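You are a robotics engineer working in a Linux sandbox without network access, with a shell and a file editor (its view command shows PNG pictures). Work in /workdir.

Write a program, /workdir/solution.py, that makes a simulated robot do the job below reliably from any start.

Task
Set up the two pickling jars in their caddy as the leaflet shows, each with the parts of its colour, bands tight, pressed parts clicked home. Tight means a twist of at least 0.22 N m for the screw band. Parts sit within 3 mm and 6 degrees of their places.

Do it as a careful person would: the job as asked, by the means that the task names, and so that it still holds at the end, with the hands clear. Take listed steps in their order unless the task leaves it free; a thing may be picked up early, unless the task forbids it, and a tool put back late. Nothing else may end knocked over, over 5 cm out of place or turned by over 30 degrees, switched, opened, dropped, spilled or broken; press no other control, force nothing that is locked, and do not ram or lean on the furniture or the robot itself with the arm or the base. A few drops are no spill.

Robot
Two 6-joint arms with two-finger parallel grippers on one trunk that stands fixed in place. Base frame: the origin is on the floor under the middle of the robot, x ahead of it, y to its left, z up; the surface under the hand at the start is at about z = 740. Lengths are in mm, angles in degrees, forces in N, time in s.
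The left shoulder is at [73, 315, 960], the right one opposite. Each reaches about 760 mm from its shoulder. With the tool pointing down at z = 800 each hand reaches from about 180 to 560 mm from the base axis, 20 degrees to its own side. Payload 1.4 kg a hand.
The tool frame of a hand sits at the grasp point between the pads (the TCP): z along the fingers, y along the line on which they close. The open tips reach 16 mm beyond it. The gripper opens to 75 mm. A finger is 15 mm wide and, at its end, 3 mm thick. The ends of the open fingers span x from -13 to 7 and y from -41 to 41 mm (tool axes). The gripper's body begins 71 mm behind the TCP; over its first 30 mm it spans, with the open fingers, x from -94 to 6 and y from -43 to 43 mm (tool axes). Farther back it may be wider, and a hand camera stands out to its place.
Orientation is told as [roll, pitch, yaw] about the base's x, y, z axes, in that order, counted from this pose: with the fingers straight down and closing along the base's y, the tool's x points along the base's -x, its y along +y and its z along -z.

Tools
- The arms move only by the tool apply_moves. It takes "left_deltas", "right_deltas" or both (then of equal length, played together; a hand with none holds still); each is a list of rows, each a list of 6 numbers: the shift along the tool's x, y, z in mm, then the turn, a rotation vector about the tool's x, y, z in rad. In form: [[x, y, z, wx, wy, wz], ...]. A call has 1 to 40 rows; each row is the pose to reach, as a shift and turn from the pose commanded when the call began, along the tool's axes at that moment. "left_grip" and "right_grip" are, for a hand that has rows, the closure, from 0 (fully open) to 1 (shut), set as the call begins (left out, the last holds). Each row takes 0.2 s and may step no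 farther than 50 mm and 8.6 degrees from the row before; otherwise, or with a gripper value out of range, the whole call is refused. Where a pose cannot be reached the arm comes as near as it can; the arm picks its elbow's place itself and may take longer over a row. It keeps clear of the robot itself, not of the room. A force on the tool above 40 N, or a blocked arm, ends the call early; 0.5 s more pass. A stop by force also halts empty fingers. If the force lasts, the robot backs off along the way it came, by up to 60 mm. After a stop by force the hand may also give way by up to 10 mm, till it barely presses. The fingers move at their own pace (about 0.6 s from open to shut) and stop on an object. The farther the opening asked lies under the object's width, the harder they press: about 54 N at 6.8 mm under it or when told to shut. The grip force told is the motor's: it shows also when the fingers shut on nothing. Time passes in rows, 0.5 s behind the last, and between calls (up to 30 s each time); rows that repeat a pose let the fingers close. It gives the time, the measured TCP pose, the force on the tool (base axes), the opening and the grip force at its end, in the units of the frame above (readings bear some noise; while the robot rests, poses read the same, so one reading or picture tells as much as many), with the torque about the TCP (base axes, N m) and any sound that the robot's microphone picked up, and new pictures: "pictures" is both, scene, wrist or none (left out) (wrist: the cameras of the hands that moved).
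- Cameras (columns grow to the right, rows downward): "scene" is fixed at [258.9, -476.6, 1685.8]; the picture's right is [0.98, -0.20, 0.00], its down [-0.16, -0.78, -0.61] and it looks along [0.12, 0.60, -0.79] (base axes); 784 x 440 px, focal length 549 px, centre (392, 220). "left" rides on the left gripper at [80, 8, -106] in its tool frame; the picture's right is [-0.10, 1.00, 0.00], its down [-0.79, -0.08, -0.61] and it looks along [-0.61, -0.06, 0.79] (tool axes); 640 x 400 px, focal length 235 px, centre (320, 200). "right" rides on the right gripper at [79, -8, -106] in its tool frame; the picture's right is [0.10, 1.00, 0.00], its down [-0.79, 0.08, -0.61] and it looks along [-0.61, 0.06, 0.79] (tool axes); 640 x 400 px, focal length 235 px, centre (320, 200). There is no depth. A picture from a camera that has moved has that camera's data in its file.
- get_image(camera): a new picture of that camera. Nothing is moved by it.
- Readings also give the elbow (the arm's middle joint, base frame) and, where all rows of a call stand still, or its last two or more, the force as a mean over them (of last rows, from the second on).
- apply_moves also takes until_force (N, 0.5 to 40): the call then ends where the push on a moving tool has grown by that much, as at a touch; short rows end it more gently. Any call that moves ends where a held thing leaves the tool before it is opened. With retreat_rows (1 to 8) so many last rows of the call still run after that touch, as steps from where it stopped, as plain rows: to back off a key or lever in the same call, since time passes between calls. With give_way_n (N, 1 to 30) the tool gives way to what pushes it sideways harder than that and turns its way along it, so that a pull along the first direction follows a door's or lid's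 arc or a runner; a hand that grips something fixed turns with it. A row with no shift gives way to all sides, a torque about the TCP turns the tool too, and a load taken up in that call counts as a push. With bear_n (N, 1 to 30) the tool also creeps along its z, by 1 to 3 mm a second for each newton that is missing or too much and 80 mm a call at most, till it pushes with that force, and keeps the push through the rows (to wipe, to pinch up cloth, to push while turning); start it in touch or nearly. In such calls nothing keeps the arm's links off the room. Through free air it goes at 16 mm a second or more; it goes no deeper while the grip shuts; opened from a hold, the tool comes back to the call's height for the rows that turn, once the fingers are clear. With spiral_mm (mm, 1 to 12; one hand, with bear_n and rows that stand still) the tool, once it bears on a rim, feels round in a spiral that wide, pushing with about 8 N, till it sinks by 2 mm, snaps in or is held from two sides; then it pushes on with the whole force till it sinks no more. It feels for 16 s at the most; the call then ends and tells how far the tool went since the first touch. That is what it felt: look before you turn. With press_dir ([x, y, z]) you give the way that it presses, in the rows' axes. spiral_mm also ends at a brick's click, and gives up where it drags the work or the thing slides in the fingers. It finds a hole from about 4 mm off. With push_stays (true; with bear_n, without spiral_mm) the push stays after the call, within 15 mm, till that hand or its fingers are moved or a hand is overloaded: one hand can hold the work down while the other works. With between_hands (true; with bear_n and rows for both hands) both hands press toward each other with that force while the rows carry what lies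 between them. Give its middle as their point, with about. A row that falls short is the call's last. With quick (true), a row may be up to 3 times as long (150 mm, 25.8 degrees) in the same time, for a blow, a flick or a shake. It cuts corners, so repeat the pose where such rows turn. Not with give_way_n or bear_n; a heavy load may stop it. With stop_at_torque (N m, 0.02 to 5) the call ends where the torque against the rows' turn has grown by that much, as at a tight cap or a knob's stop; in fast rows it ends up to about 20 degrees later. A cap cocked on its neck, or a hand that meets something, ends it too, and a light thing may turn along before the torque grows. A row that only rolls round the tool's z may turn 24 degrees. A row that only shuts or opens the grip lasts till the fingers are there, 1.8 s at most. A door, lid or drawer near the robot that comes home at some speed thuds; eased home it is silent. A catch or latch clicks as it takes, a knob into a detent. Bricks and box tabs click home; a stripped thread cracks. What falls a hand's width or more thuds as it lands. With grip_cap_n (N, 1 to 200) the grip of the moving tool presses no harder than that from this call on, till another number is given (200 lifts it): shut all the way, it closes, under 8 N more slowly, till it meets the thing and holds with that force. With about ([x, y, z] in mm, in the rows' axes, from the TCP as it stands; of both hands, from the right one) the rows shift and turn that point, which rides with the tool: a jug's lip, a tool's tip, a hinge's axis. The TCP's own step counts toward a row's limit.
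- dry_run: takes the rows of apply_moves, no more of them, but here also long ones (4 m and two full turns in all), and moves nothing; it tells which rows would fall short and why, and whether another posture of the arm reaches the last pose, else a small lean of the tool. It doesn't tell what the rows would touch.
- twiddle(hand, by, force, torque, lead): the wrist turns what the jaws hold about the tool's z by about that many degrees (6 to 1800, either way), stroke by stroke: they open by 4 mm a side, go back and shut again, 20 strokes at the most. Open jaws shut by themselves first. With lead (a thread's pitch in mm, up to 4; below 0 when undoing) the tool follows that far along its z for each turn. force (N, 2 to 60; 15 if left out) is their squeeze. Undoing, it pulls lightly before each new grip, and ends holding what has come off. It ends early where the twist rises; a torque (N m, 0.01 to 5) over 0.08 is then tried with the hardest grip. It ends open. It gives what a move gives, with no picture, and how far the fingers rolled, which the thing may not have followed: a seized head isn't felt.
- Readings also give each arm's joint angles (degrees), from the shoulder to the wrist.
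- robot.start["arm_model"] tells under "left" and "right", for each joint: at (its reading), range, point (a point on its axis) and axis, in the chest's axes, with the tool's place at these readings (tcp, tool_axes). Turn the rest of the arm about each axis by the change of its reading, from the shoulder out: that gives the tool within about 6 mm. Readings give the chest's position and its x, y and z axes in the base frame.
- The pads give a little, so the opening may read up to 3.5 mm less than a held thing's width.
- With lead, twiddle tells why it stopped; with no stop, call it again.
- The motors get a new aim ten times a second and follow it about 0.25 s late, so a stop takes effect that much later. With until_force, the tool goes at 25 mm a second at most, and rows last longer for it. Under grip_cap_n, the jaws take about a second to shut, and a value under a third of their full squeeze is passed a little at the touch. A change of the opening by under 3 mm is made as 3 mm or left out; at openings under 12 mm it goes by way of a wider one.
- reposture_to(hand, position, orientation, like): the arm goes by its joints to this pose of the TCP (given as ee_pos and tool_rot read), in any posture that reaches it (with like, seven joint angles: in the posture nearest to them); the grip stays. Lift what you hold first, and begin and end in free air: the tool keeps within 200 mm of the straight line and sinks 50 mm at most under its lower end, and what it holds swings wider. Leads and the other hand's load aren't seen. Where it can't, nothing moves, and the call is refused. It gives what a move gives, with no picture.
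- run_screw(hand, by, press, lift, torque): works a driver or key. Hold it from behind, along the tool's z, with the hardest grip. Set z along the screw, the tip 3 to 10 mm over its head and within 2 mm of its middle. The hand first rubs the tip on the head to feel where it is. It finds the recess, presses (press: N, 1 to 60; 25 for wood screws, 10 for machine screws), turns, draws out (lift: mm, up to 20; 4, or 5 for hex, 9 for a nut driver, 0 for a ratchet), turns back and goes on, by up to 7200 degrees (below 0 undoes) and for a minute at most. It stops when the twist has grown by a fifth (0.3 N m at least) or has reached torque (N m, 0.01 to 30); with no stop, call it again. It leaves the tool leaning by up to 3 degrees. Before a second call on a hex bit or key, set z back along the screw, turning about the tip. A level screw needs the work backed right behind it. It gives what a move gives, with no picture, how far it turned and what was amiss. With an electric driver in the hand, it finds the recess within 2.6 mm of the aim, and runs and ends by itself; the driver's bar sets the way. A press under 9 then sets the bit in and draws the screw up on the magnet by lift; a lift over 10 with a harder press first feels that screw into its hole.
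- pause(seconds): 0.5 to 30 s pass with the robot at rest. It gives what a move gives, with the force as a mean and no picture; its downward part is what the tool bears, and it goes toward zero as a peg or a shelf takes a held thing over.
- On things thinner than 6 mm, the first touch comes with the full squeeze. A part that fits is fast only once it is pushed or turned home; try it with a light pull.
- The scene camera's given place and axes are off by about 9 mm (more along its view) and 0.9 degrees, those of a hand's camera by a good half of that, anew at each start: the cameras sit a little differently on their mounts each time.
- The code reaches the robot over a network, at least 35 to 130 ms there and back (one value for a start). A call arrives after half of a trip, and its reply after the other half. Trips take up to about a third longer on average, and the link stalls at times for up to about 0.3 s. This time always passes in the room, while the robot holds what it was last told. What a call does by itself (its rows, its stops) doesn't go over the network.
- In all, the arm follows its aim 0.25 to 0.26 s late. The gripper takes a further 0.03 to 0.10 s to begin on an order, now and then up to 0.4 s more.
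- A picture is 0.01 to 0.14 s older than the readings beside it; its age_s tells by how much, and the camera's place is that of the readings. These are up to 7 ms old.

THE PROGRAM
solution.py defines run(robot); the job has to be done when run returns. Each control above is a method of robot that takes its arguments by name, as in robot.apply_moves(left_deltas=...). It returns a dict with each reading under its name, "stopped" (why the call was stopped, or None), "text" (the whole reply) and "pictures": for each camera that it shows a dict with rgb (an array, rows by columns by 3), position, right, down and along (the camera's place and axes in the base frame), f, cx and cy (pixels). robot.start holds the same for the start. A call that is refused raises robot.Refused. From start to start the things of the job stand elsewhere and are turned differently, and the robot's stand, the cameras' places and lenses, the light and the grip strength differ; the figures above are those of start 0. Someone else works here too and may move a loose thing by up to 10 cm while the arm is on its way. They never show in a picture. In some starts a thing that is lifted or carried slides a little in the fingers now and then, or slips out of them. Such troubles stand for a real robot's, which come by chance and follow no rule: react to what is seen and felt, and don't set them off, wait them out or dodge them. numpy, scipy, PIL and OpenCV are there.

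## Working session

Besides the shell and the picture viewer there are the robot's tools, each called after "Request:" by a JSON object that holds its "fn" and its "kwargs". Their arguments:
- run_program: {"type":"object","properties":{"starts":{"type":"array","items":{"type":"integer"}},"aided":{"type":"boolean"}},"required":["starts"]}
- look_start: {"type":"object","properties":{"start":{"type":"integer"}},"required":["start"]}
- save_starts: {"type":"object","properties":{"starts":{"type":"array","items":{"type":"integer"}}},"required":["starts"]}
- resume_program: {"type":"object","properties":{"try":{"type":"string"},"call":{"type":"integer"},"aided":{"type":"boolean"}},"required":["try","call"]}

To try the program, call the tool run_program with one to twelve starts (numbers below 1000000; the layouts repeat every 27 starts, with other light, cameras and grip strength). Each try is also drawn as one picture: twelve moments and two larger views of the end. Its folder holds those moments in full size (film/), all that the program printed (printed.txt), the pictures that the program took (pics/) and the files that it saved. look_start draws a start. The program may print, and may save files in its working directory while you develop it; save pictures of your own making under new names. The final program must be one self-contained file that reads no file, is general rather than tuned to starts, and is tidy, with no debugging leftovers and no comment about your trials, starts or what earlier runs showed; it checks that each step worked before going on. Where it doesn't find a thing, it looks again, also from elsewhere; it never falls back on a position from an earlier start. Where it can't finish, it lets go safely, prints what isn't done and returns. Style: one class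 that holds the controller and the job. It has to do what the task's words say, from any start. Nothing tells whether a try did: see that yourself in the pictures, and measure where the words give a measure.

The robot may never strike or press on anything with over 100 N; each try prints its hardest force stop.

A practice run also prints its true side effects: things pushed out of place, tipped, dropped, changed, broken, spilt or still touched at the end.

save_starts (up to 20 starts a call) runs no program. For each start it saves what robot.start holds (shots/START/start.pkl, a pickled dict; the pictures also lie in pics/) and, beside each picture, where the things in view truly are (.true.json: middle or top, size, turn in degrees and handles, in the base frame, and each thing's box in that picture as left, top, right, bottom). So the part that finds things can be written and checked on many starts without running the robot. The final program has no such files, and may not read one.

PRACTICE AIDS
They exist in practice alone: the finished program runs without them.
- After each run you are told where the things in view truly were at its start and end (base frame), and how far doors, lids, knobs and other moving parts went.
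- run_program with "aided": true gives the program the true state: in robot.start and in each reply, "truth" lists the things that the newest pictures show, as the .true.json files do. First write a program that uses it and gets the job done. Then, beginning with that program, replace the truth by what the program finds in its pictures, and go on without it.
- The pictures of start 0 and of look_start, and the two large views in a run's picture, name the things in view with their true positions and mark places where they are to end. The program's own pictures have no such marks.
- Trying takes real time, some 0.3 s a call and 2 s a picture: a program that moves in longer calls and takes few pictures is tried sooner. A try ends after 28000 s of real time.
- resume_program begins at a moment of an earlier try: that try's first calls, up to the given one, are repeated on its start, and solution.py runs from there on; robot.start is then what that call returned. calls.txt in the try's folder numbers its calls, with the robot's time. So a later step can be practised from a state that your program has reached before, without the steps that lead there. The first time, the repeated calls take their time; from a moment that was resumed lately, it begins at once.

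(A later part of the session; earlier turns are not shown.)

View /workdir/runs/039_start79/film.png

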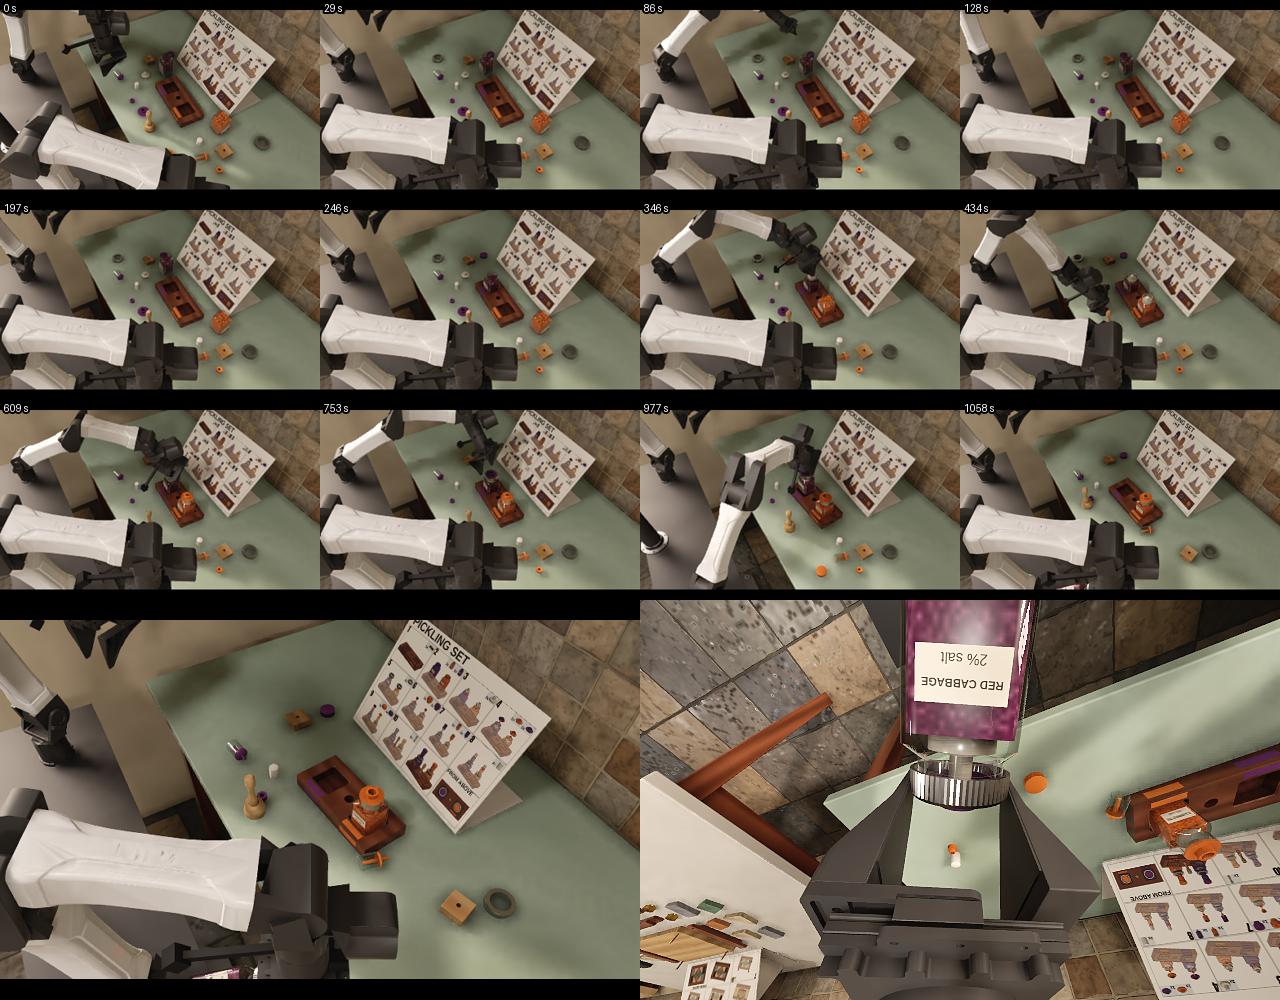

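```bash
cd /workdir; ls; wc -l src/*.py; cat src/a_head.py src/b_shapes.py
```

```text
build.sh
dev
pics
runs
shots
solution.py
src
src_v1
src_v2
src_v3
start0
v
   178 src/a_head.py
   158 src/b_shapes.py
   246 src/c_vision.py
    78 src/d_hand.py
   536 src/e_model.py
   230 src/f_move.py
   168 src/g_plan.py
   280 src/h_work.py
   207 src/i_job.py
  2081 total
"""Sets up the two pickling jars in their caddy, step by step as the leaflet shows.

One Kalman filter holds the pose of every thing together with the errors of both arms and their
cameras; each hand picture updates it by fitting the outlines of the things' shapes to the edges.
Grasps, places to hand things over and paths are searched anew from that model before each move.
The arms are soft, so a push is commanded as the joint offsets that yield the wanted force.
Lengths are in mm, angles in rad unless they are given to np.radians, forces in N.
"""
from contextlib import contextmanager, suppress
from functools import cache
from itertools import accumulate, islice, product
from types import SimpleNamespace

import cv2
import numpy as np
from scipy.spatial.transform import Rotation

cv2.setNumThreads(1)

TABLE = 740.0
TRUNK = np.array([135.0, 420.0, 1000.0])
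UP = np.array([0.0, 0.0, 1.0])
DOWN = np.diag([-1.0, 1.0, -1.0])


class Record(SimpleNamespace):
    """Named values; a record equals only itself."""

    __eq__, __ne__, __hash__ = object.__eq__, object.__ne__, object.__hash__


# ---------------------------------------------------------------- poses

def frame(p=(0, 0, 0), R=np.eye(3)):
    p, R = np.asarray(p, float), np.asarray(R, float)
    T = np.zeros(np.broadcast_shapes(p.shape[:-1], R.shape[:-2]) + (4, 4))
    T[..., :3, :3], T[..., :3, 3], T[..., 3, 3] = R, p, 1
    return T


def spin(axis, angle):
    c, s = np.cos(angle), np.sin(angle)
    i, j = (axis + 1) % 3, (axis + 2) % 3
    R = np.zeros(np.shape(angle) + (3, 3))
    R[..., axis, axis], R[..., i, i], R[..., j, j], R[..., i, j], R[..., j, i] = 1, c, c, -s, s
    return R


def inverse(T):
    R = np.swapaxes(T[..., :3, :3], -1, -2)
    return frame(-(R @ T[..., :3, 3:])[..., 0], R)


def apply(T, points):
    return points @ np.swapaxes(T[..., :3, :3], -1, -2) + T[..., None, :3, 3]


def step_to_pose(step):
    return frame(step[..., :3], Rotation.from_rotvec(step[..., 3:]).as_matrix())


def pose_to_step(T):
    return np.concatenate([T[..., :3, 3], Rotation.from_matrix(T[..., :3, :3]).as_rotvec()], -1)


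def adjoint(T):
    R = T[:3, :3]
    return np.block([[R, np.cross(T[:3, 3], R.T).T], [np.zeros((3, 3)), R]])


def heading(v):
    return np.arctan2(v[..., 1], v[..., 0])


def wrapped(angle):
    return (angle + np.pi) % (2 * np.pi) - np.pi


def length(v):
    return np.linalg.norm(v, axis=-1)


def ramp(x, low, high):
    return np.clip((x - low) / (high - low), 0, 1)


def doubt(shift, turn):
    """Covariance of a pose from its spreads in mm and degrees."""
    return np.diag(np.r_[np.broadcast_to(shift, 3), np.radians(np.broadcast_to(turn, 3))] ** 2)


# ---------------------------------------------------------------- arms

JOINTS = [0, 1, 3, 4, 5, 6]
AXES = [2, 1, 1, 1, 0, 2]
REST = np.radians([0, 0, 90, 90, 90, 0])
STIFFNESS = np.array([80.0, 80.0, 80.0, 10.0, 10.0, 10.0])
FRICTION = np.radians([0.19, 0.5, 0.35, 0.3, 0.36, 0.34])
# Spread of the joints' reading errors: offset, drift, play under load, flex per N m, backlash.
JOINT_DOUBT = np.radians([[1.5, 1.5, 1.5, 4.0, 2.0, 2.0],
                          [0.07, 0.04, 0.05, 0.12, 0.12, 0.1],
                          [0.0, 0.0, 0.0, 0.4, 0.25, 0.0],
                          [0.03, 0.05, 0.15, 0.6, 0.4, 0.0],
                          [0.15, 0.03, 0.03, 0.05, 0.08, 0.1]])


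def arm_geometry(model, chest):
    """Joint centres, signs and limits, with the angles counted from the posture REST."""
    points = np.array(model["point"])[JOINTS] + chest
    axes = np.array(model["axis"])[JOINTS]
    tcp = np.array(model["tcp"]) + chest
    back = REST - np.radians(model["at"])[JOINTS]
    for i in range(6):
        R = Rotation.from_rotvec(axes[i] * back[i]).as_matrix()
        points[i + 1:] = (points[i + 1:] - points[i]) @ R.T + points[i]
        axes[i + 1:] = axes[i + 1:] @ R.T
        tcp = R @ (tcp - points[i]) + points[i]
    points = points.round()
    points[4] = points[5] = points[5, 0], points[5, 1], points[4, 2]
    sign = np.sign(axes[range(6), AXES])
    limits = np.sort(sign[:, None] * (np.radians(model["range"])[JOINTS] - REST[:, None]), axis=1)
    limits[2:4, 0] = np.radians([-71, -165])
    return Record(points=points, tcp=tcp, sign=sign, limits=limits)


def links(geometry, q):
    """Poses of the six joints and of the tool."""
    T, poses = np.eye(4), []
    for i, offset in enumerate(np.diff(geometry.points, axis=0, prepend=0)):
        T = T @ frame(offset, spin(AXES[i], q[..., i]))
        poses.append(T)
    return np.stack(poses + [T @ frame(geometry.tcp - geometry.points[5], DOWN)], axis=-3)


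def tool_at(geometry, q):
    return links(geometry, q)[..., 6, :, :]


def joints_for(geometry, T):
    """Inverse kinematics; a pose out of reach yields the arm stretched toward it."""
    R = T[..., :3, :3] @ DOWN
    wrist = T[..., :3, 3] - R @ (geometry.tcp - geometry.points[5]) - geometry.points[0]
    swing = heading(wrist)
    M = spin(2, -swing) @ R
    slope = np.arctan2(M[..., 0, 2], M[..., 2, 2])
    stub, upper, fore, drop = np.diff(geometry.points[:5], axis=0) @ [1, 0, 1j]
    reach = length(wrist[..., :2]) + 1j * wrist[..., 2] - stub - drop * np.exp(-1j * slope)
    cosine = (abs(reach) ** 2 - abs(upper) ** 2 - abs(fore) ** 2) / (2 * abs(upper * fore))
    elbow = np.maximum(np.arccos(np.clip(cosine, -1, 1)) + np.angle(fore / upper), geometry.limits[2, 0])
    shoulder = np.angle((upper + fore * np.exp(-1j * elbow)) / reach)
    return np.stack([swing, shoulder, elbow, wrapped(slope - shoulder - elbow),
                     -np.arcsin(np.clip(M[..., 1, 2], -1, 1)), np.arctan2(M[..., 1, 0], M[..., 1, 1])], -1)


def joint_axes(poses):
    return np.stack([poses[..., i, :3, axis] for i, axis in enumerate(AXES)], axis=-2)


def torques(poses, point, force):
    """Joint torques (N m) of a force that acts at a point of the last link."""
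    lever = (point[..., None, :] - poses[..., :6, :3, 3]) / 1000
    return (np.cross(lever, np.asarray(force)[..., None, :]) * joint_axes(poses)).sum(-1)


def gravity_torques(poses):
    P = poses[..., :3, 3]
    hand = (poses[..., 6, :, :] @ [-44, 0, -100, 1])[..., :3]
    centres = [(P[..., i, :] + P[..., i + 1, :]) / 2 for i in (1, 2, 3)] + [P[..., 5, :], hand]
    return sum(torques(poses, centre, -9.81 * mass * UP) * (np.arange(6) <= i + 1)
               for i, (centre, mass) in enumerate(zip(centres, (1.4, 1.0, 0.45, 0.4, 0.7))))


def error_terms(geometry, q, load, slack):
    """What each row of JOINT_DOUBT is multiplied by, at a posture and a load on the tool."""
    poses = links(geometry, q)
    torque = gravity_torques(poses) + torques(poses, poses[..., 6, :3, 3], load)
    return np.stack(np.broadcast_arrays(1.0, 1.0, np.tanh(torque / 0.1), torque, slack), axis=-2)


# ---------------------------------------------------------------- shapes

def solid(profile, core=(0, 0), at=(0, 0), hole=False):
    """A rectangle of half sizes core, grown by the radius that the profile gives for each height."""
    r, z = np.array(profile, float).T
    return Record(r=r, z=z, rising=z + 1e-4 * np.arange(len(z)), core=np.array(core, float),
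                  at=np.array(at, float), hole=hole)


def ring(s, i, count=24):
    angle = (np.arange(count) + 0.5) * 2 * np.pi / count
    way = np.c_[np.cos(angle), np.sin(angle)]
    return np.c_[s.at + s.core * np.sign(way) + s.r[i] * way, np.full(count, s.z[i])]


def patches(solids):
    """Convex pieces that add to a silhouette, or cut from it, as pairs of corners and value."""
    return [(np.vstack([ring(s, i), ring(s, min(i + 1, len(s.r) - 1))]), int(not s.hole))
            for s in solids for i in range(max(len(s.r) - 1, 1))]


def finger_patches(opening):
    points = np.vstack([FINGER, [[7, 64, -68], [-90, 38, -62]]]) + [0, opening / 2 - 37.5, 0]
    return [(piece * [1, side, 1], 1) for piece in (points[1:6], points[[0, 1, 5, 6, 7]]) for side in (-1, 1)]


def shape(solids, lines=(), tinted=None, glass=(), clear_above=-1, **rest):
    """Opaque solids, lines drawn on them, the part that shows the thing's colour, and glass round them."""
    hull = glass or [s for s in solids if not s.hole]
    height = max(s.z[-1] for s in hull)
    radius = max(length(s.core) + s.r.max() for s in hull)
    return Record(solids=solids, lines=[np.array(line, float) for line in lines], glass=glass, hull=hull, clear_above=clear_above,
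                  tinted=patches(tinted or [s for s in solids if not s.hole]), height=height, radius=radius,
                  middle=UP * height / 2, bound=np.hypot(radius, height / 2), **rest)


def rectangle(centre, u, v):
    return [np.add(centre, np.multiply(u, a) + np.multiply(v, b))
            for a, b in ((-1, -1), (1, -1), (1, 1), (-1, 1), (-1, -1))]


POCKETS = {"purple": -68.0, "orange": 68.0}
TAG_Y = -43.7
LABEL = np.array([0, -29.6, 47.6])
LEAFLET = np.array([[0, 212, 0], [0, -212, 0], [145, -212, 267], [145, 212, 267]])
FINGER = np.array([[6, 62.6, -52], [6, 45.4, -11.6], [5.6, 40.7, 16.1], [5.6, 38, 16.1],
                   [-7.4, 37.6, 14.6], [-47, 39.5, -31]])

SHAPES = {
    "caddy": shape(
        [solid([(0, 0), (0, 34)], (125, 55)), solid([(10.4, 10), (10.4, 34)], hole=True)]
        + [solid([(2, 10), (2, 32), (4, 34)], (28, 28), (x, 0), hole=True) for x in POCKETS.values()],
        [rectangle((x, TAG_Y, 34), (28.4, 0, 0), (0, 6.9, 0)) for x in POCKETS.values()], turns=2),
    "jar": shape(
        [solid([(7.3, 4.2), (7.3, 72.8)], (19.5, 19.5))], [rectangle(LABEL, (20.5, 0, 0), (0, 0, 11.7))],
        glass=[solid([(8, 0), (8, 78.2)], (21, 21)), solid([(25, 78.2), (25, 102)])], clear_above=65, turns=4),
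    "weight": shape([solid([(18.8, 0), (20, 2), (20, 8.7), (6.8, 8.7), (6.8, 25.6), (4.8, 27.5)])], turns=0),
    "lid": shape([solid([(19.5, 0), (21, 4.8), (25, 4.8), (25, 7.3), (11.9, 7.3), (11.9, 18)]),
                  solid([(7, 0), (7, 16), (8.2, 18)], hole=True)], turns=0),
    "band": shape([solid([(29, 0), (29, 12.7), (28, 15)]),
                   solid([(25.5, 0), (25.5, 13), (20.3, 13), (20.3, 15)], hole=True)],
                  tinted=[solid([(29, 13), (28, 15)]), solid([(20.3, 14)], hole=True)], turns=0),
    "grommet": shape([solid([(5.4, 0), (7, 2), (7, 8), (11, 8), (11, 17)]),
                      solid([(3.7, 0), (3.7, 16), (4.7, 17)], hole=True)], turns=0),
    "airlock": shape([solid([(2.4, 0), (3.4, 1), (3.4, 13), (7.3, 13), (16.5, 18.3), (16.5, 21.9),
                             (4.1, 21.9), (4.1, 50.3), (2.5, 52)])],
                     glass=[solid([(3.4, 0), (3.4, 18.3)]), solid([(16.5, 18.3), (16.5, 60)])], turns=0),
    "bell": shape([solid([(11, 0), (11, 28.8), (6, 30)]), solid([(9.5, 0), (9.5, 28)], hole=True)], turns=0),
    "cap": shape([solid([(19.5, 0), (19.5, 12.4), (10, 14)]), solid([(17, 0), (17, 11)], hole=True)], turns=0),
    "tamper": shape([solid([(10, 0), (10, 32), (6.9, 46), (6.9, 70), (11, 81), (11, 98), (7, 104)])], turns=0),
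    "holder": shape([solid([(24, 0), (24, 11), (19.7, 30)]), solid([(11, 11), (11, 30)], hole=True)], turns=0),
    "block": shape([solid([(0, 0), (0, 21.5)], (24, 24)), solid([(3.9, 5), (3.9, 21.5)], hole=True)], turns=4),
    "fingers": Record(solids=[], glass=[], clear_above=-99, lines=[FINGER, FINGER * [1, -1, 1]], tinted=finger_patches(75),
                      middle=np.zeros(3), bound=60),
}
HOLDER_FLOOR = 11.0
SHAPES["stand"] = shape(SHAPES["holder"].hull + [solid(np.c_[s.r, s.z + HOLDER_FLOOR]) for s in SHAPES["tamper"].hull],
                        turns=0)


def corners(form):
    return np.vstack([ring(s, i, 8) for s in form.hull for i in range(len(s.r))])


def radial(s, P):
    d = np.abs(P[..., :2] - s.at) - s.core
    x, y = d[..., 0], d[..., 1]
    return np.hypot(np.maximum(x, 0), np.maximum(y, 0)) + np.minimum(np.maximum(x, y), 0)


def inside(solids, P, skin=0.15):
    result, z = np.zeros(P.shape[:-1], bool), P[..., 2]
    for s in solids:
        beyond = radial(s, P) - np.interp(z, s.rising, s.r)
        if s.hole:
            result &= (beyond > skin) | (z < s.z[0] - skin) | (z > s.z[-1] + skin)
        else:
            result |= (beyond < -skin) & (z > s.z[0] + skin) & (z < s.z[-1] - skin)
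    return result


def distance(form, P):
    """About how far points in a shape's frame lie from its hull; below zero inside."""
    result = np.inf
    for s in form.hull:
        out = radial(s, P)
        for r, low, high in zip(np.maximum(s.r[:-1], s.r[1:]), s.z[:-1], s.z[1:]):
            if high > low:
                x, y = out - r, np.maximum(low - P[..., 2], P[..., 2] - high)
                result = np.minimum(result, np.hypot(np.maximum(x, 0), np.maximum(y, 0)) + np.minimum(np.maximum(x, y), 0))
    return result


def outline(solids, lines, eye, spacing):
    """Points and tangents along lines, along the creases of solids and along their limbs as seen from eye."""
    points, tangents = [], []
    segments = [pair for line in lines for pair in zip(line[:-1], line[1:])]
    for s in solids:
        for i, (r, z) in enumerate(zip(s.r, s.z)):
            if s.core.any():
                for k, side in product((0, 1), (-1, 1)):
                    along, across = np.eye(3)[k], np.eye(3)[1 - k]
                    middle = np.r_[s.at, z] + side * (s.core[1 - k] + r) * across
                    segments.append((middle - s.core[k] * along, middle + s.core[k] * along))
            if r > 2:
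                points.append(ring(s, i, 4 * int(np.clip(1.6 * r / spacing, 1 if s.core.any() else 3, 18))))
                outward = points[-1][:, :2] - s.at
                tangents.append(np.cross(UP, np.c_[outward - s.core * np.sign(outward), np.zeros(len(outward))]))
            if s.hole or i == 0 or z - s.z[i - 1] < 2.5:
                continue
            for corner in set(product(*zip(s.core, -s.core))):
                away, below = eye[:2] - corner, np.r_[corner, s.z[i - 1]]
                cosine = (r + (r - s.r[i - 1]) / (z - s.z[i - 1]) * (eye[2] - z)) / (length(away) + 1e-6)
                angles = heading(away) + np.arccos(cosine) * np.array([-1, 1]) if abs(cosine) < 1 else np.zeros(0)
                ways = [way for way in spin(2, angles)[:, :, 0] if (way[:2] * corner >= 0).all()] if r else [0 * UP]
                segments += [(below + s.r[i - 1] * way, np.r_[corner, z] + r * way) for way in ways]
    for start, end in segments:
        count = int(np.clip(length(end - start) / spacing, 1, 40))
        points.append(start + (np.arange(count)[:, None] + 0.5) / count * (end - start))
        tangents.append(np.tile(end - start, (count, 1)))
    tangents = np.vstack(tangents)
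    return np.vstack(points), tangents / length(tangents)[:, None]


RAY = np.r_[0.6:30:1.1, 30:60:3, 60:260:10]


def hidden(form, points, eye):
    """Which points the shape hides from eye, both given in its own frame."""
    way = (eye - points) / length(eye - points)[:, None]
    nearest = ((form.middle - points) * way).sum(1)
    passing = (length(points + nearest[:, None] * way - form.middle) < form.bound) & (nearest > -form.bound)
    steps = np.maximum(nearest[passing] - form.bound, 0)[:, None] + RAY[RAY < 2 * form.bound]
    result = np.zeros(len(points), bool)
    result[passing] = inside(form.solids, points[passing, None] + steps[..., None] * way[passing, None]).any(1)
    return result
```

```bash
cd /workdir; cat src/h_work.py
```

```text
    # ------------------------------------------------------------ taking

    def hold(self, arm, thing):
        """Makes a thing ride with the tool in the model, with its axis midway between the pads."""
        local, rates = self.relative(arm, thing)
        rows = rates @ self.covariance
        self.covariance[thing.slot], self.covariance[:, thing.slot] = rows, rows.T
        to_thing, skew = adjoint(inverse(local) @ frame(PAD)), abs(np.degrees(local[1, 2]))
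        self.covariance[thing.slot, thing.slot] = rows @ rates.T + to_thing @ doubt((0.4, 2, 0.4), (2 + skew, 1, 1)) @ to_thing.T
        thing.parent, thing.local, thing.snags, thing.clearest, arm.held = arm, local, 0, 0, thing
        thing.loose = to_thing @ doubt((3, 0, 3), (skew / 2, 5, 0)) @ to_thing.T
        sideways = local[1, :3]
        points = np.array([[0, 0, apply(inverse(local), PAD[None])[0, 2] + z] for z in (-18, 18)])
        rates = np.c_[[sideways] * 2, np.cross(points, sideways)] / 0.25
        self.correct(arm, thing, Record(A=local, H=rates.T @ rates, b=-rates.T @ apply(local, points)[:, 1] / 0.25))

    def sight(self, arm, thing):
        """Takes a picture that must not belie a thing's place."""
        if not self.confirm(self.look(arm), thing):
            raise Mishap("it isn't seen where it was")

    def close_on(self, arm, thing, grasp):
        """Brings the pads to their place on a part, and shuts them."""
        self.settle(arm, self.pose(thing) @ grasp, 1.0, 0.9, 6)
        self.grip(arm, 0, PARTS[thing.kind].squeeze)
        if not -8 < arm.opening - thing.width < 3:
            thing.misses += 1
            raise Mishap("the fingers missed it")
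        self.hold(arm, thing)

    def pick(self, arm, thing, grasp):
        """Comes down on a part from above and grips it."""
        planned, opening = self.pose(thing) @ grasp, min(thing.width + (10 if thing.parent else 16), OPEN)
        self.send(arm, [arm.command] * 2, opening)
        self.travel(arm, raised(planned, 35))
        self.sight(arm, thing)
        tool = self.pose(thing) @ grasp
        q = self.joints_to(arm, raised(tool, np.array([0, 15, 30])))
        gap = self.clearance(arm, q, hand_balls(opening), [thing], [None] + ancestors(thing.parent)).min()
        if gap < 1 or length(pose_to_step(inverse(planned) @ tool) / [15, 15, 15, 0.3, 0.3, 0.3]) > 1:
            raise Mishap("things stand otherwise than planned")
        self.settle(arm, raised(tool, 30), 3, 10)
        self.glide(arm, raised(tool, 5))
        self.sight(arm, thing)
        self.close_on(arm, thing, grasp)

    def drag(self, thing):
        """Draws a part that no grasp reaches nearer, with the shut fingertips bearing on it."""
        leg = self.plan_drag(thing)
        if np.isinf(leg.cost):
            raise DeadEnd("it is out of reach")
        arm, planned = leg.arm, self.pose(thing) @ leg.touch
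        self.grip(arm, 0)
        self.travel(arm, raised(planned, 35))
        self.sight(arm, thing)
        if length((self.pose(thing) @ leg.touch - planned)[:3, 3]) > 15:
            raise Mishap("things stand otherwise than planned")
        self.settle(arm, raised(self.pose(thing) @ leg.touch, 14), 2, 3)
        self.sight(arm, thing)
        self.settle(arm, self.pose(thing) @ leg.touch, 2.5, 2.5, 2)
        arm.load = (0.5 if thing.kind == "band" else 1.5) * UP
        self.send(arm, np.linspace(arm.command, arm.q - self.yielding(arm, arm.load), 4)[1:])
        self.glide(arm, frame(leg.shift) @ self.pose(arm), 6)
        arm.load = np.zeros(3)
        self.relax(arm)
        self.put_on_table(thing, frame(0.9 * leg.shift) @ self.pose(thing), 6, 5)
        self.glide(arm, raised(self.pose(arm), 35))
        self.grip(arm, 30)
        self.sight(arm, thing)

    def lift(self, arm, rise):
        arm.load = -PARTS[arm.held.kind].weight * UP
        self.glide(arm, raised(self.pose(arm), rise))
        self.sight(arm, arm.held)

    # ------------------------------------------------------------ placing

    def seat_of(self, thing):
        """The thing that a part belongs on, and its pose there."""
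        part = PARTS[thing.kind]
        support = next(t for t in self.things if t.kind == part.on and (t is self.caddy or t.jar == thing.jar))
        return support, frame((POCKETS[thing.jar] if thing.kind == "jar" else 0, 0, part.height))

    def offset(self, thing):
        """A part's pose, counted from its seat."""
        support, seat = self.seat_of(thing)
        return inverse(self.pose(support) @ seat) @ self.pose(thing)

    def seated(self, thing):
        """Whether a part is in its seat, though perhaps not yet pressed or screwed home."""
        T, part = self.offset(thing), PARTS[thing.kind]
        aside = length(apply(T, thing.form.middle[None])[0, :2])
        if thing.kind in FASTENED or thing.kind == "bell" and thing.parent not in self.arms:
            return thing.fast or aside < 6.5 and -5 < T[2, 3] < part.stays and tilt(T) < 11
        return (aside < (2.8 if part.push else 2.3) and -4 < T[2, 3] < (part.stays if thing.parent in self.arms else 2.8)
                and tilt(T) < 5.5 and not (thing.form.turns and T[0, 0] < np.cos(0.1)))

    def aim(self, arm, seat, planned):
        """The tool's pose that brings the held thing to a seat; a round thing is turned as planned."""
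        local = arm.held.local
        if not arm.held.form.turns:
            R = (inverse(seat) @ planned @ local)[:3, :3]
            seat = seat @ standing(np.arctan2(R[1, 0] - R[0, 1], R[0, 0] + R[1, 1]))
        return seat @ inverse(local)

    def pushing(self, arm, force, twist=0.0):
        """The command that presses the held thing down where it is."""
        middle = apply(self.pose(arm.held), arm.held.form.middle[None])[0]
        return arm.q + self.yielding(arm, -force * UP, middle, twist)

    def relax(self, arm):
        """Takes the command back to where the arm is, so that it presses on nothing."""
        self.send(arm, np.linspace(arm.command, arm.q, 4)[1:])

    def jostle(self, thing):
        """Takes into the model that work on a part may have shifted its jar in the pocket, and the caddy."""
        for other in ancestors(self.seat_of(thing)[0]):
            shift, turn = {"jar": (0.4, 0.8), "caddy": (0.3, 0.1)}.get(other.kind, (0, 0))
            self.covariance[other.slot, other.slot] += doubt((shift, shift, 0), (0, 0, turn))

    def bear(self, arm, force):
        """Lets the held thing sink under a light push."""
        goal = self.pushing(arm, force)
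        self.send(arm, [*np.linspace(arm.command, goal, 4)[1:], goal, goal])
        self.relax(arm)

    def let_go(self, arm, spare):
        thing, arm.held, arm.load = arm.held, None, np.zeros(3)
        self.grip(arm, min(thing.width + spare, OPEN))

    def set_down(self, arm, spot, planned):
        """Sets the held part on a free spot of the table."""
        thing = arm.held
        self.travel(arm, raised(self.aim(arm, spot, planned), 25))
        self.confirm(self.look(arm), thing)
        self.settle(arm, raised(self.aim(arm, spot, planned), 6), 3, 3)
        self.settle(arm, raised(self.aim(arm, spot, planned), -0.5), 3, 1.5, 2)
        self.bear(arm, 1)
        self.put_on_table(thing, frame((self.pose(thing) - spot)[:3, 3] * [1, 1, 0]) @ spot, 2, 5)
        thing.upset = abs(tilt(spot) - PARTS[thing.kind].tilts[0]) > 1
        self.let_go(arm, 16)
        self.withdraw(arm)
        if thing.upset:
            self.lose(thing)
        else:
            self.sight(arm, thing)

    def insert(self, arm, planned):
        """Lines the held part up over the mouth of its seat and lowers it in."""
        thing, part = arm.held, PARTS[arm.held.kind]
        support, seat = self.seat_of(thing)

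        def over(height, aside=np.zeros(2)):
            return self.aim(arm, self.pose(support) @ seat @ frame([*aside, height]), planned)

        def line_up(height, aside=np.zeros(2)):
            for _ in range(4):
                self.settle(arm, over(height, aside), 0.7, 1.5)
                self.sight(arm, thing)
                if length(self.offset(thing)[:2, 3] - aside) < 0.9:
                    break

        def sink(height, aside):
            self.glide(arm, over(height, aside), 5)
            for force in (3,) if thing.kind in LOOSE else (3, 6):
                if self.offset(thing)[2, 3] > height + 3:
                    self.bear(arm, force)
                    self.jostle(thing)
            return self.offset(thing)[2, 3] < height + 3

        before = self.pose(support)[:3, 3]
        self.travel(arm, over(part.depth + 18))
        view = self.look(arm)
        if not self.confirm(view, self.caddy) or length(self.pose(support)[:3, 3] - before) > 15:
            raise Mishap("its seat isn't where it was")
        if not self.confirm(view, thing):
            raise Mishap("it isn't seen between the fingers")
        for attempt in range(5):
            aside = 1.3 * (attempt > 1) * spin(2, 2.1 * attempt)[:2, 0]
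            self.settle(arm, over(part.depth + 9), 2, 4)
            line_up(part.depth + 3.5, aside)
            rest, balls = part.rest, hand_balls(arm.opening)
            if thing.kind == "bell":
                rest = part.depth + 2.5 - (apply(inverse(thing.local), balls[:, :3])[:, 2] - balls[:, 3]).min()
            steps = np.linspace(max(part.depth - 8, rest), rest, 1 + int(part.depth - rest) // 10)
            if all(sink(height, aside) for height in steps):
                if part.push:
                    self.bear(arm, part.push)
                elif thing.kind in LOOSE:
                    eye = (inverse(self.pose(support)) @ self.pose(arm.camera))[:2, 3]
                    line_up(rest, -0.8 * (thing.kind == "bell") * eye / length(eye))
                return
        raise Mishap("it doesn't go in")

    def leave(self, arm):
        """Lets go of a part in its seat, and looks how it sits."""
        thing = arm.held
        (support, seat), T = self.seat_of(thing), self.offset(thing)
        height = min(T[2, 3], PARTS["band"].rest) if thing.kind == "band" and not thing.fast else 0
        self.attach(thing, support, seat @ frame([*np.clip(T[:2, 3], -1, 1), height], spin(2, heading(T[:3, 0]))),
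                    doubt((1, 1, 1.5), (1.5, 1.5, 2 * bool(thing.form.turns))), doubt((3, 3, 5), (5, 5, 0)))
        thing.upset = False
        self.jostle(thing)
        self.let_go(arm, 10)
        self.withdraw(arm)
        self.confirm(self.look(arm), thing)
        thing.misses = int(not thing.seen)

    def pin(self, thing):
        """Takes into the model that a part which is home has only a little play."""
        support, seat = self.seat_of(thing)
        play = 2.0 if thing.kind in LOOSE else 0.7 if thing.kind == "jar" else 0.4
        H = np.linalg.inv(doubt((play, play, 0.3), (0.4, 0.4, 1.5 if thing.form.turns else 1e3)))
        home = seat if thing.form.turns else seat @ standing(heading(self.offset(thing)[:3, 0]))
        self.correct(support, thing, Record(A=home, H=H, b=np.zeros(6)))
        thing.loose, thing.done = doubt((1, 1, 0), (0, 0, 2)) * (thing.kind == "jar"), True

    # ------------------------------------------------------------ fastening

    def press(self, arm):
        """Presses on the held part, harder each time, until it clicks."""
        self.grip(arm, 0, 45)
        for force in (12, 17, 22, 26, 30):
            shares = np.r_[0.2:1.1:0.2, 1, 1, 0.75, 0.5][:, None]
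            self.send(arm, arm.q + shares * (self.pushing(arm, force) - arm.q))
            for _ in range(2):
                self.relax(arm)
            if arm.held.fast:
                break

    def swing(self, arm, band, sense):
        """The postures of a turn about a band's axis, as far as the way is clear."""
        support, seat = self.seat_of(band)
        axis = self.pose(support) @ seat
        tools = axis @ standing(sense * np.radians(np.arange(2.5, 101, 2.5))) @ inverse(axis) @ self.pose(arm)
        q = self.joints_to(arm, tools)
        gap = self.clearance(arm, q, hand_balls(OPEN), [band], ancestors(support))
        spare = np.min([joint_margin(arm.geometry, q) - 0.08, (gap - 6) / 200, 0.8 - abs(q[:, 4]), 1.8 - abs(q[:, 5])], axis=0)
        return q[np.logical_and.accumulate((spare > 0) | (np.diff(spare, append=-9) > 0.001) & (gap > 2))]

    def tight(self, arm):
        """Twists the held band with a bounded torque, and tells whether it stands up to that."""
        self.grip(arm, 0)
        for turn in range(10):
            goal = self.pushing(arm, 3, -(TIGHT + 0.23) / max(self.pose(arm)[2, 2] ** 2, 0.7))
            self.send(arm, [(arm.command + goal) / 2, goal, goal, goal])
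            twist = arm.moment[2]
            if twist > TIGHT or turn > 2 and twist < 0.15:
                break
        self.relax(arm)
        return twist > TIGHT

    def tighten(self, arm):
        """Screws the held band down, stroke by stroke."""
        band = arm.held
        support, seat = self.seat_of(band)
        for _ in range(20):
            q = self.swing(arm, band, -1)
            if len(q) > 2:
                lead = self.pushing(arm, 3) - arm.q + FRICTION * np.clip(np.diff(q, axis=0, prepend=[arm.q]) / 0.004, -1, 1)
                self.send(arm, np.linspace(arm.command, arm.q + lead[0], 3)[1:])
                if self.send(arm, q + lead, stop_at_torque=0.15)["stopped"] or arm.moment[2] > 0.15:
                    band.fast = self.tight(arm)
                    if band.fast:
                        return
                    continue
                self.relax(arm)
            pitch, height = np.radians(lean(inverse(band.local))), self.offset(band)[2, 3]
            self.attach(band, support, seat @ frame(height * UP), doubt((0.4, 0.4, 1.5), (1, 1, 0)), doubt((2, 2, 3), 2))
            self.jostle(band)
            self.let_go(arm, OPEN)
            q = self.swing(arm, band, 1)
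            if len(q) < 6:
                raise Mishap("there is no room to turn it")
            self.follow(arm, q[::-4][::-1], 20)
            self.sight(arm, band)
            tool = inverse(self.pose(band)) @ self.pose(arm)
            self.close_on(arm, band, hand_pose(pad_height(band, pitch) * UP, heading(tool[:3, 1]) - np.pi / 2, pitch))
        raise Mishap("it doesn't get tight")
```

```bash
cd /workdir; cat src/i_job.py
```

```text
    # ------------------------------------------------------------ the steps

    def peek(self, arm, x, y, z, yaw, pitch):
        """A picture from a pose that is given for the left arm and mirrored for the right one."""
        self.travel(arm, hand_pose((x, y * arm.outward, z), np.radians(yaw) * arm.outward, np.radians(pitch)))
        return self.new_view(arm, self.robot.get_image(camera=arm.side)["pictures"][arm.side])

    def survey(self):
        """Looks over the table with both hands and builds the model."""
        for arm in self.arms:
            self.park(arm)
        views = []
        for shift in (0, 45):
            views += [self.peek(arm, x, y + shift, z + shift / 2, *rest) for arm in self.arms for x, y, z, *rest in INNER_VIEWS]
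            self.map_table(views)
            self.return_to_present()
            for arm in self.arms[::-1]:
                end = (arm.outward * MAP[self.on_table(MAP) > 0][:, 1]).max() if len(self.table_edges) else 0
                views += [self.peek(arm, x, np.clip(end - 130, 300, y) - shift, *rest) for x, y, *rest in OUTER_VIEWS]
            self.make_sense(views)
            self.return_to_present()
            if self.caddy.known:
                return self.seek(self.caddy)

    def search(self, thing, everywhere):
        """Looks for a missing thing where it was last, and then, if asked, all over the table."""
        cells = MAP[20:51:30, 10::22].reshape(-1, 3)
        cells = sorted(cells[self.on_table(cells) > 0], key=lambda cell: -cell[1] * self.active.outward)
        last = [thing.local[:3, 3]] * 3 if thing.local[2, 3] else []
        eyes = []
        for point in last + cells * (everywhere or not last):
            if not thing.known:
                self.inspect(point, eyes)
        thing.sought = True

    def find_label(self, jar):
        """Looks at a jar's doubtful faces until it is clear which one bears the label."""
        def appeal(eye):
            way = apply(inverse(self.pose(jar)), eye[None])[0] - LABEL[2] * UP
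            facing = spin(2, np.arange(4) * np.pi / 2) @ [0, -1, 0] @ way / length(way)
            return 3 * (ramp(facing, 0.25, 0.55) * ramp(jar.faces, -1.5, 0)).sum()

        eyes = []
        while not self.face_label(jar) and len(eyes) < 6 and jar.known:
            self.inspect(self.pose(jar)[:3, 3] + LABEL[2] * UP, eyes, appeal)

    def identify(self, thing):
        """Finds out from two close pictures how a fallen part lies."""
        eyes = []
        views = [self.inspect(self.middle(thing), eyes) for _ in range(2)]
        poses = frame([*self.middle(thing)[:2], TABLE]) @ stances(thing.kind, True)
        scores = np.zeros(len(poses))
        for view in views:
            self.recall(view)
            for i, pose in enumerate(poses):
                self.put_on_table(thing, pose, 3, 8)
                A, rates = self.relative(view.arm.camera, thing)
                fitted = fit(view, thing.form, thing.shade, A, A, rates @ self.covariance @ rates.T,
                             lambda points, A: self.visible(view, thing, points, A))
                scores[i] += fitted.merit if fitted else 0
        self.put_on_table(thing, poses[scores.argmax()], 3, 8)
        thing.upset = abs(tilt(thing.local) - PARTS[thing.kind].tilts[0]) > 1
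        for view in views:
            self.recall(view)
            self.observe(view, thing)
        self.return_to_present()

    def seek(self, thing):
        """Makes sure of the places of the caddy and of a part, and looks briefly for whatever else is missing."""
        needed = [self.caddy] + ancestors(thing)
        for other in (self.caddy, thing):
            eyes = []
            for _ in range(3):
                if other.known and other.misses and other.parent not in self.arms:
                    self.confirm(self.inspect(self.middle(other), eyes), other)
        for lost in self.missing():
            if lost in needed or not lost.sought:
                self.search(lost, lost in needed)
        if thing.known and thing.upset and thing.parent is None:
            self.identify(thing)
        if thing.kind == "jar" and thing.parent not in self.arms:
            self.find_label(thing)
        if not thing.known or not self.caddy.known:
            raise DeadEnd("it can't be found")

    def advance(self, thing, away=False):
        """Takes a part one leg further on its way, and fastens it once it is in its seat."""
        part = PARTS[thing.kind]
        if thing.fast:
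            return self.leave(thing.parent) if thing.parent in self.arms else self.pin(thing)
        self.seek(thing)
        arm, seated = thing.parent, self.seated(thing)
        if arm not in self.arms:
            if seated and thing.kind not in FASTENED:
                return self.pin(thing)
            leg, rise = self.plan(thing, away), part.depth - part.rest + 15 if thing.parent else 35
            if not leg.reached and thing.parent is None:
                return self.drag(thing)
            if np.isinf(leg.cost):
                raise DeadEnd("there is no way to take it there")
            arm = leg.arm
            self.pick(arm, thing, leg.grasp)
            if not seated:
                self.lift(arm, rise)
        if not seated:
            if thing.kind == "jar":
                self.face_label(thing)
            leg = self.plan(thing, away or thing.snags > 1)
            if np.isinf(leg.cost):
                raise Mishap("it can't be taken on with this grasp")
            if leg.spot is not None:
                return self.set_down(arm, leg.spot, leg.tool)
            self.insert(arm, leg.tool)
        if thing.kind in FASTENED and not thing.fast and abs(lean(self.pose(arm))) < 63:
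            (self.tighten if thing.kind == "band" else self.press)(arm)
        if thing.kind in FASTENED and not self.seated(thing):
            raise Mishap("it doesn't go home")
        self.leave(arm)

    def recover(self):
        """After a mishap: finds out what the hand holds, leaves it if it stands firm, and takes the hand clear."""
        arm, thing = self.active, self.active.held
        arm.load = arm.load * bool(thing)
        self.relax(arm)
        if thing:
            thing.snags += 1
            self.grip(arm, 0, PARTS[thing.kind].squeeze)
            gone, T = arm.opening < thing.width - 9, self.offset(thing)
            if self.seated(thing) or gone and length(T[:2, 3]) < 15 and tilt(T) < 15:
                self.leave(arm)
            elif gone:
                self.lose(thing)
                self.let_go(arm, 10)
                if thing is self.tamper and length(thing.local[:2, 3] - self.holder.local[:2, 3]) < 20:
                    self.stand_tamper()
                    thing.misses = 1
        elif arm.shut:
            self.grip(arm, min(arm.opening + 10, OPEN))
        self.withdraw(arm)

    def persist(self, label, action, finished, attempts):
        """Repeats an action until it is finished, and recovers from each mishap on the way."""
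        for arm in self.arms:
            arm.shunned = []
        for _ in range(attempts):
            if finished():
                break
            try:
                action()
            except DeadEnd as mishap:
                print(f"{label}: {mishap}")
                break
            except (Mishap, self.robot.Refused) as mishap:
                print(f"{label}: {mishap}")
                self.active.shunned.append(self.active.goal)
                for _ in range(3):
                    with suppress(Mishap, self.robot.Refused):
                        self.recover()
                        break

    def put_away(self, thing):
        leg = self.plan(thing, away=True)
        if np.isinf(leg.cost):
            raise DeadEnd("there is no place to put it down")
        self.set_down(thing.parent, leg.spot, leg.tool)

    def handle(self, thing, early=False):
        """Works on a part until it is home or, if early, until it lies within easy reach; ends with empty hands."""
        def finished():
            return not (thing.parent in self.arms or thing.known and self.barred(thing)) if early else thing.done

        self.persist(title(thing), lambda: self.advance(thing, early), finished, 6 if early else 16)
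        self.persist(title(thing), lambda: self.put_away(thing), lambda: thing.parent not in self.arms, 4)

    def steps(self):
        """The parts in the leaflet's order, step by step, those of the farther jar first."""
        pockets = {colour: apply(self.pose(self.caddy), np.array([[x, 0, 0]]))[0] for colour, x in POCKETS.items()}
        for kind in STACK:
            pair = [thing for thing in self.things if thing.kind == kind]
            if kind in PLAIN:
                pair.sort(key=lambda thing: thing.local[1, 3])
                for thing, colour in zip(pair, sorted(COLOURS, key=lambda colour: pockets[colour][1])):
                    thing.jar = colour
            yield sorted(pair, key=lambda thing: -pockets[thing.jar][0])
        yield [self.tamper]

    def work(self):
        self.persist("survey", self.survey, lambda: self.caddy.known, 3)
        steps = list(self.steps()) if self.caddy.known else []
        self.order = sum(steps, [])
        for thing in self.order[:1:-1]:
            self.handle(thing, early=True)
        for due in accumulate(steps):
            for thing in due * 2:
                if not any(arm.held for arm in self.arms):
                    self.handle(thing)
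            if not all(thing.done for thing in due):
                break
        for arm in self.arms:
            self.persist("withdrawing", lambda: self.park(arm), lambda: not arm.out, 4)
        left = [title(thing) for thing in self.things if thing.kind in PARTS and not thing.done]
        print("Not done: " + ", ".join(left) if left else "Both jars are set up.")


def run(robot):
    Pickler(robot).work()
```

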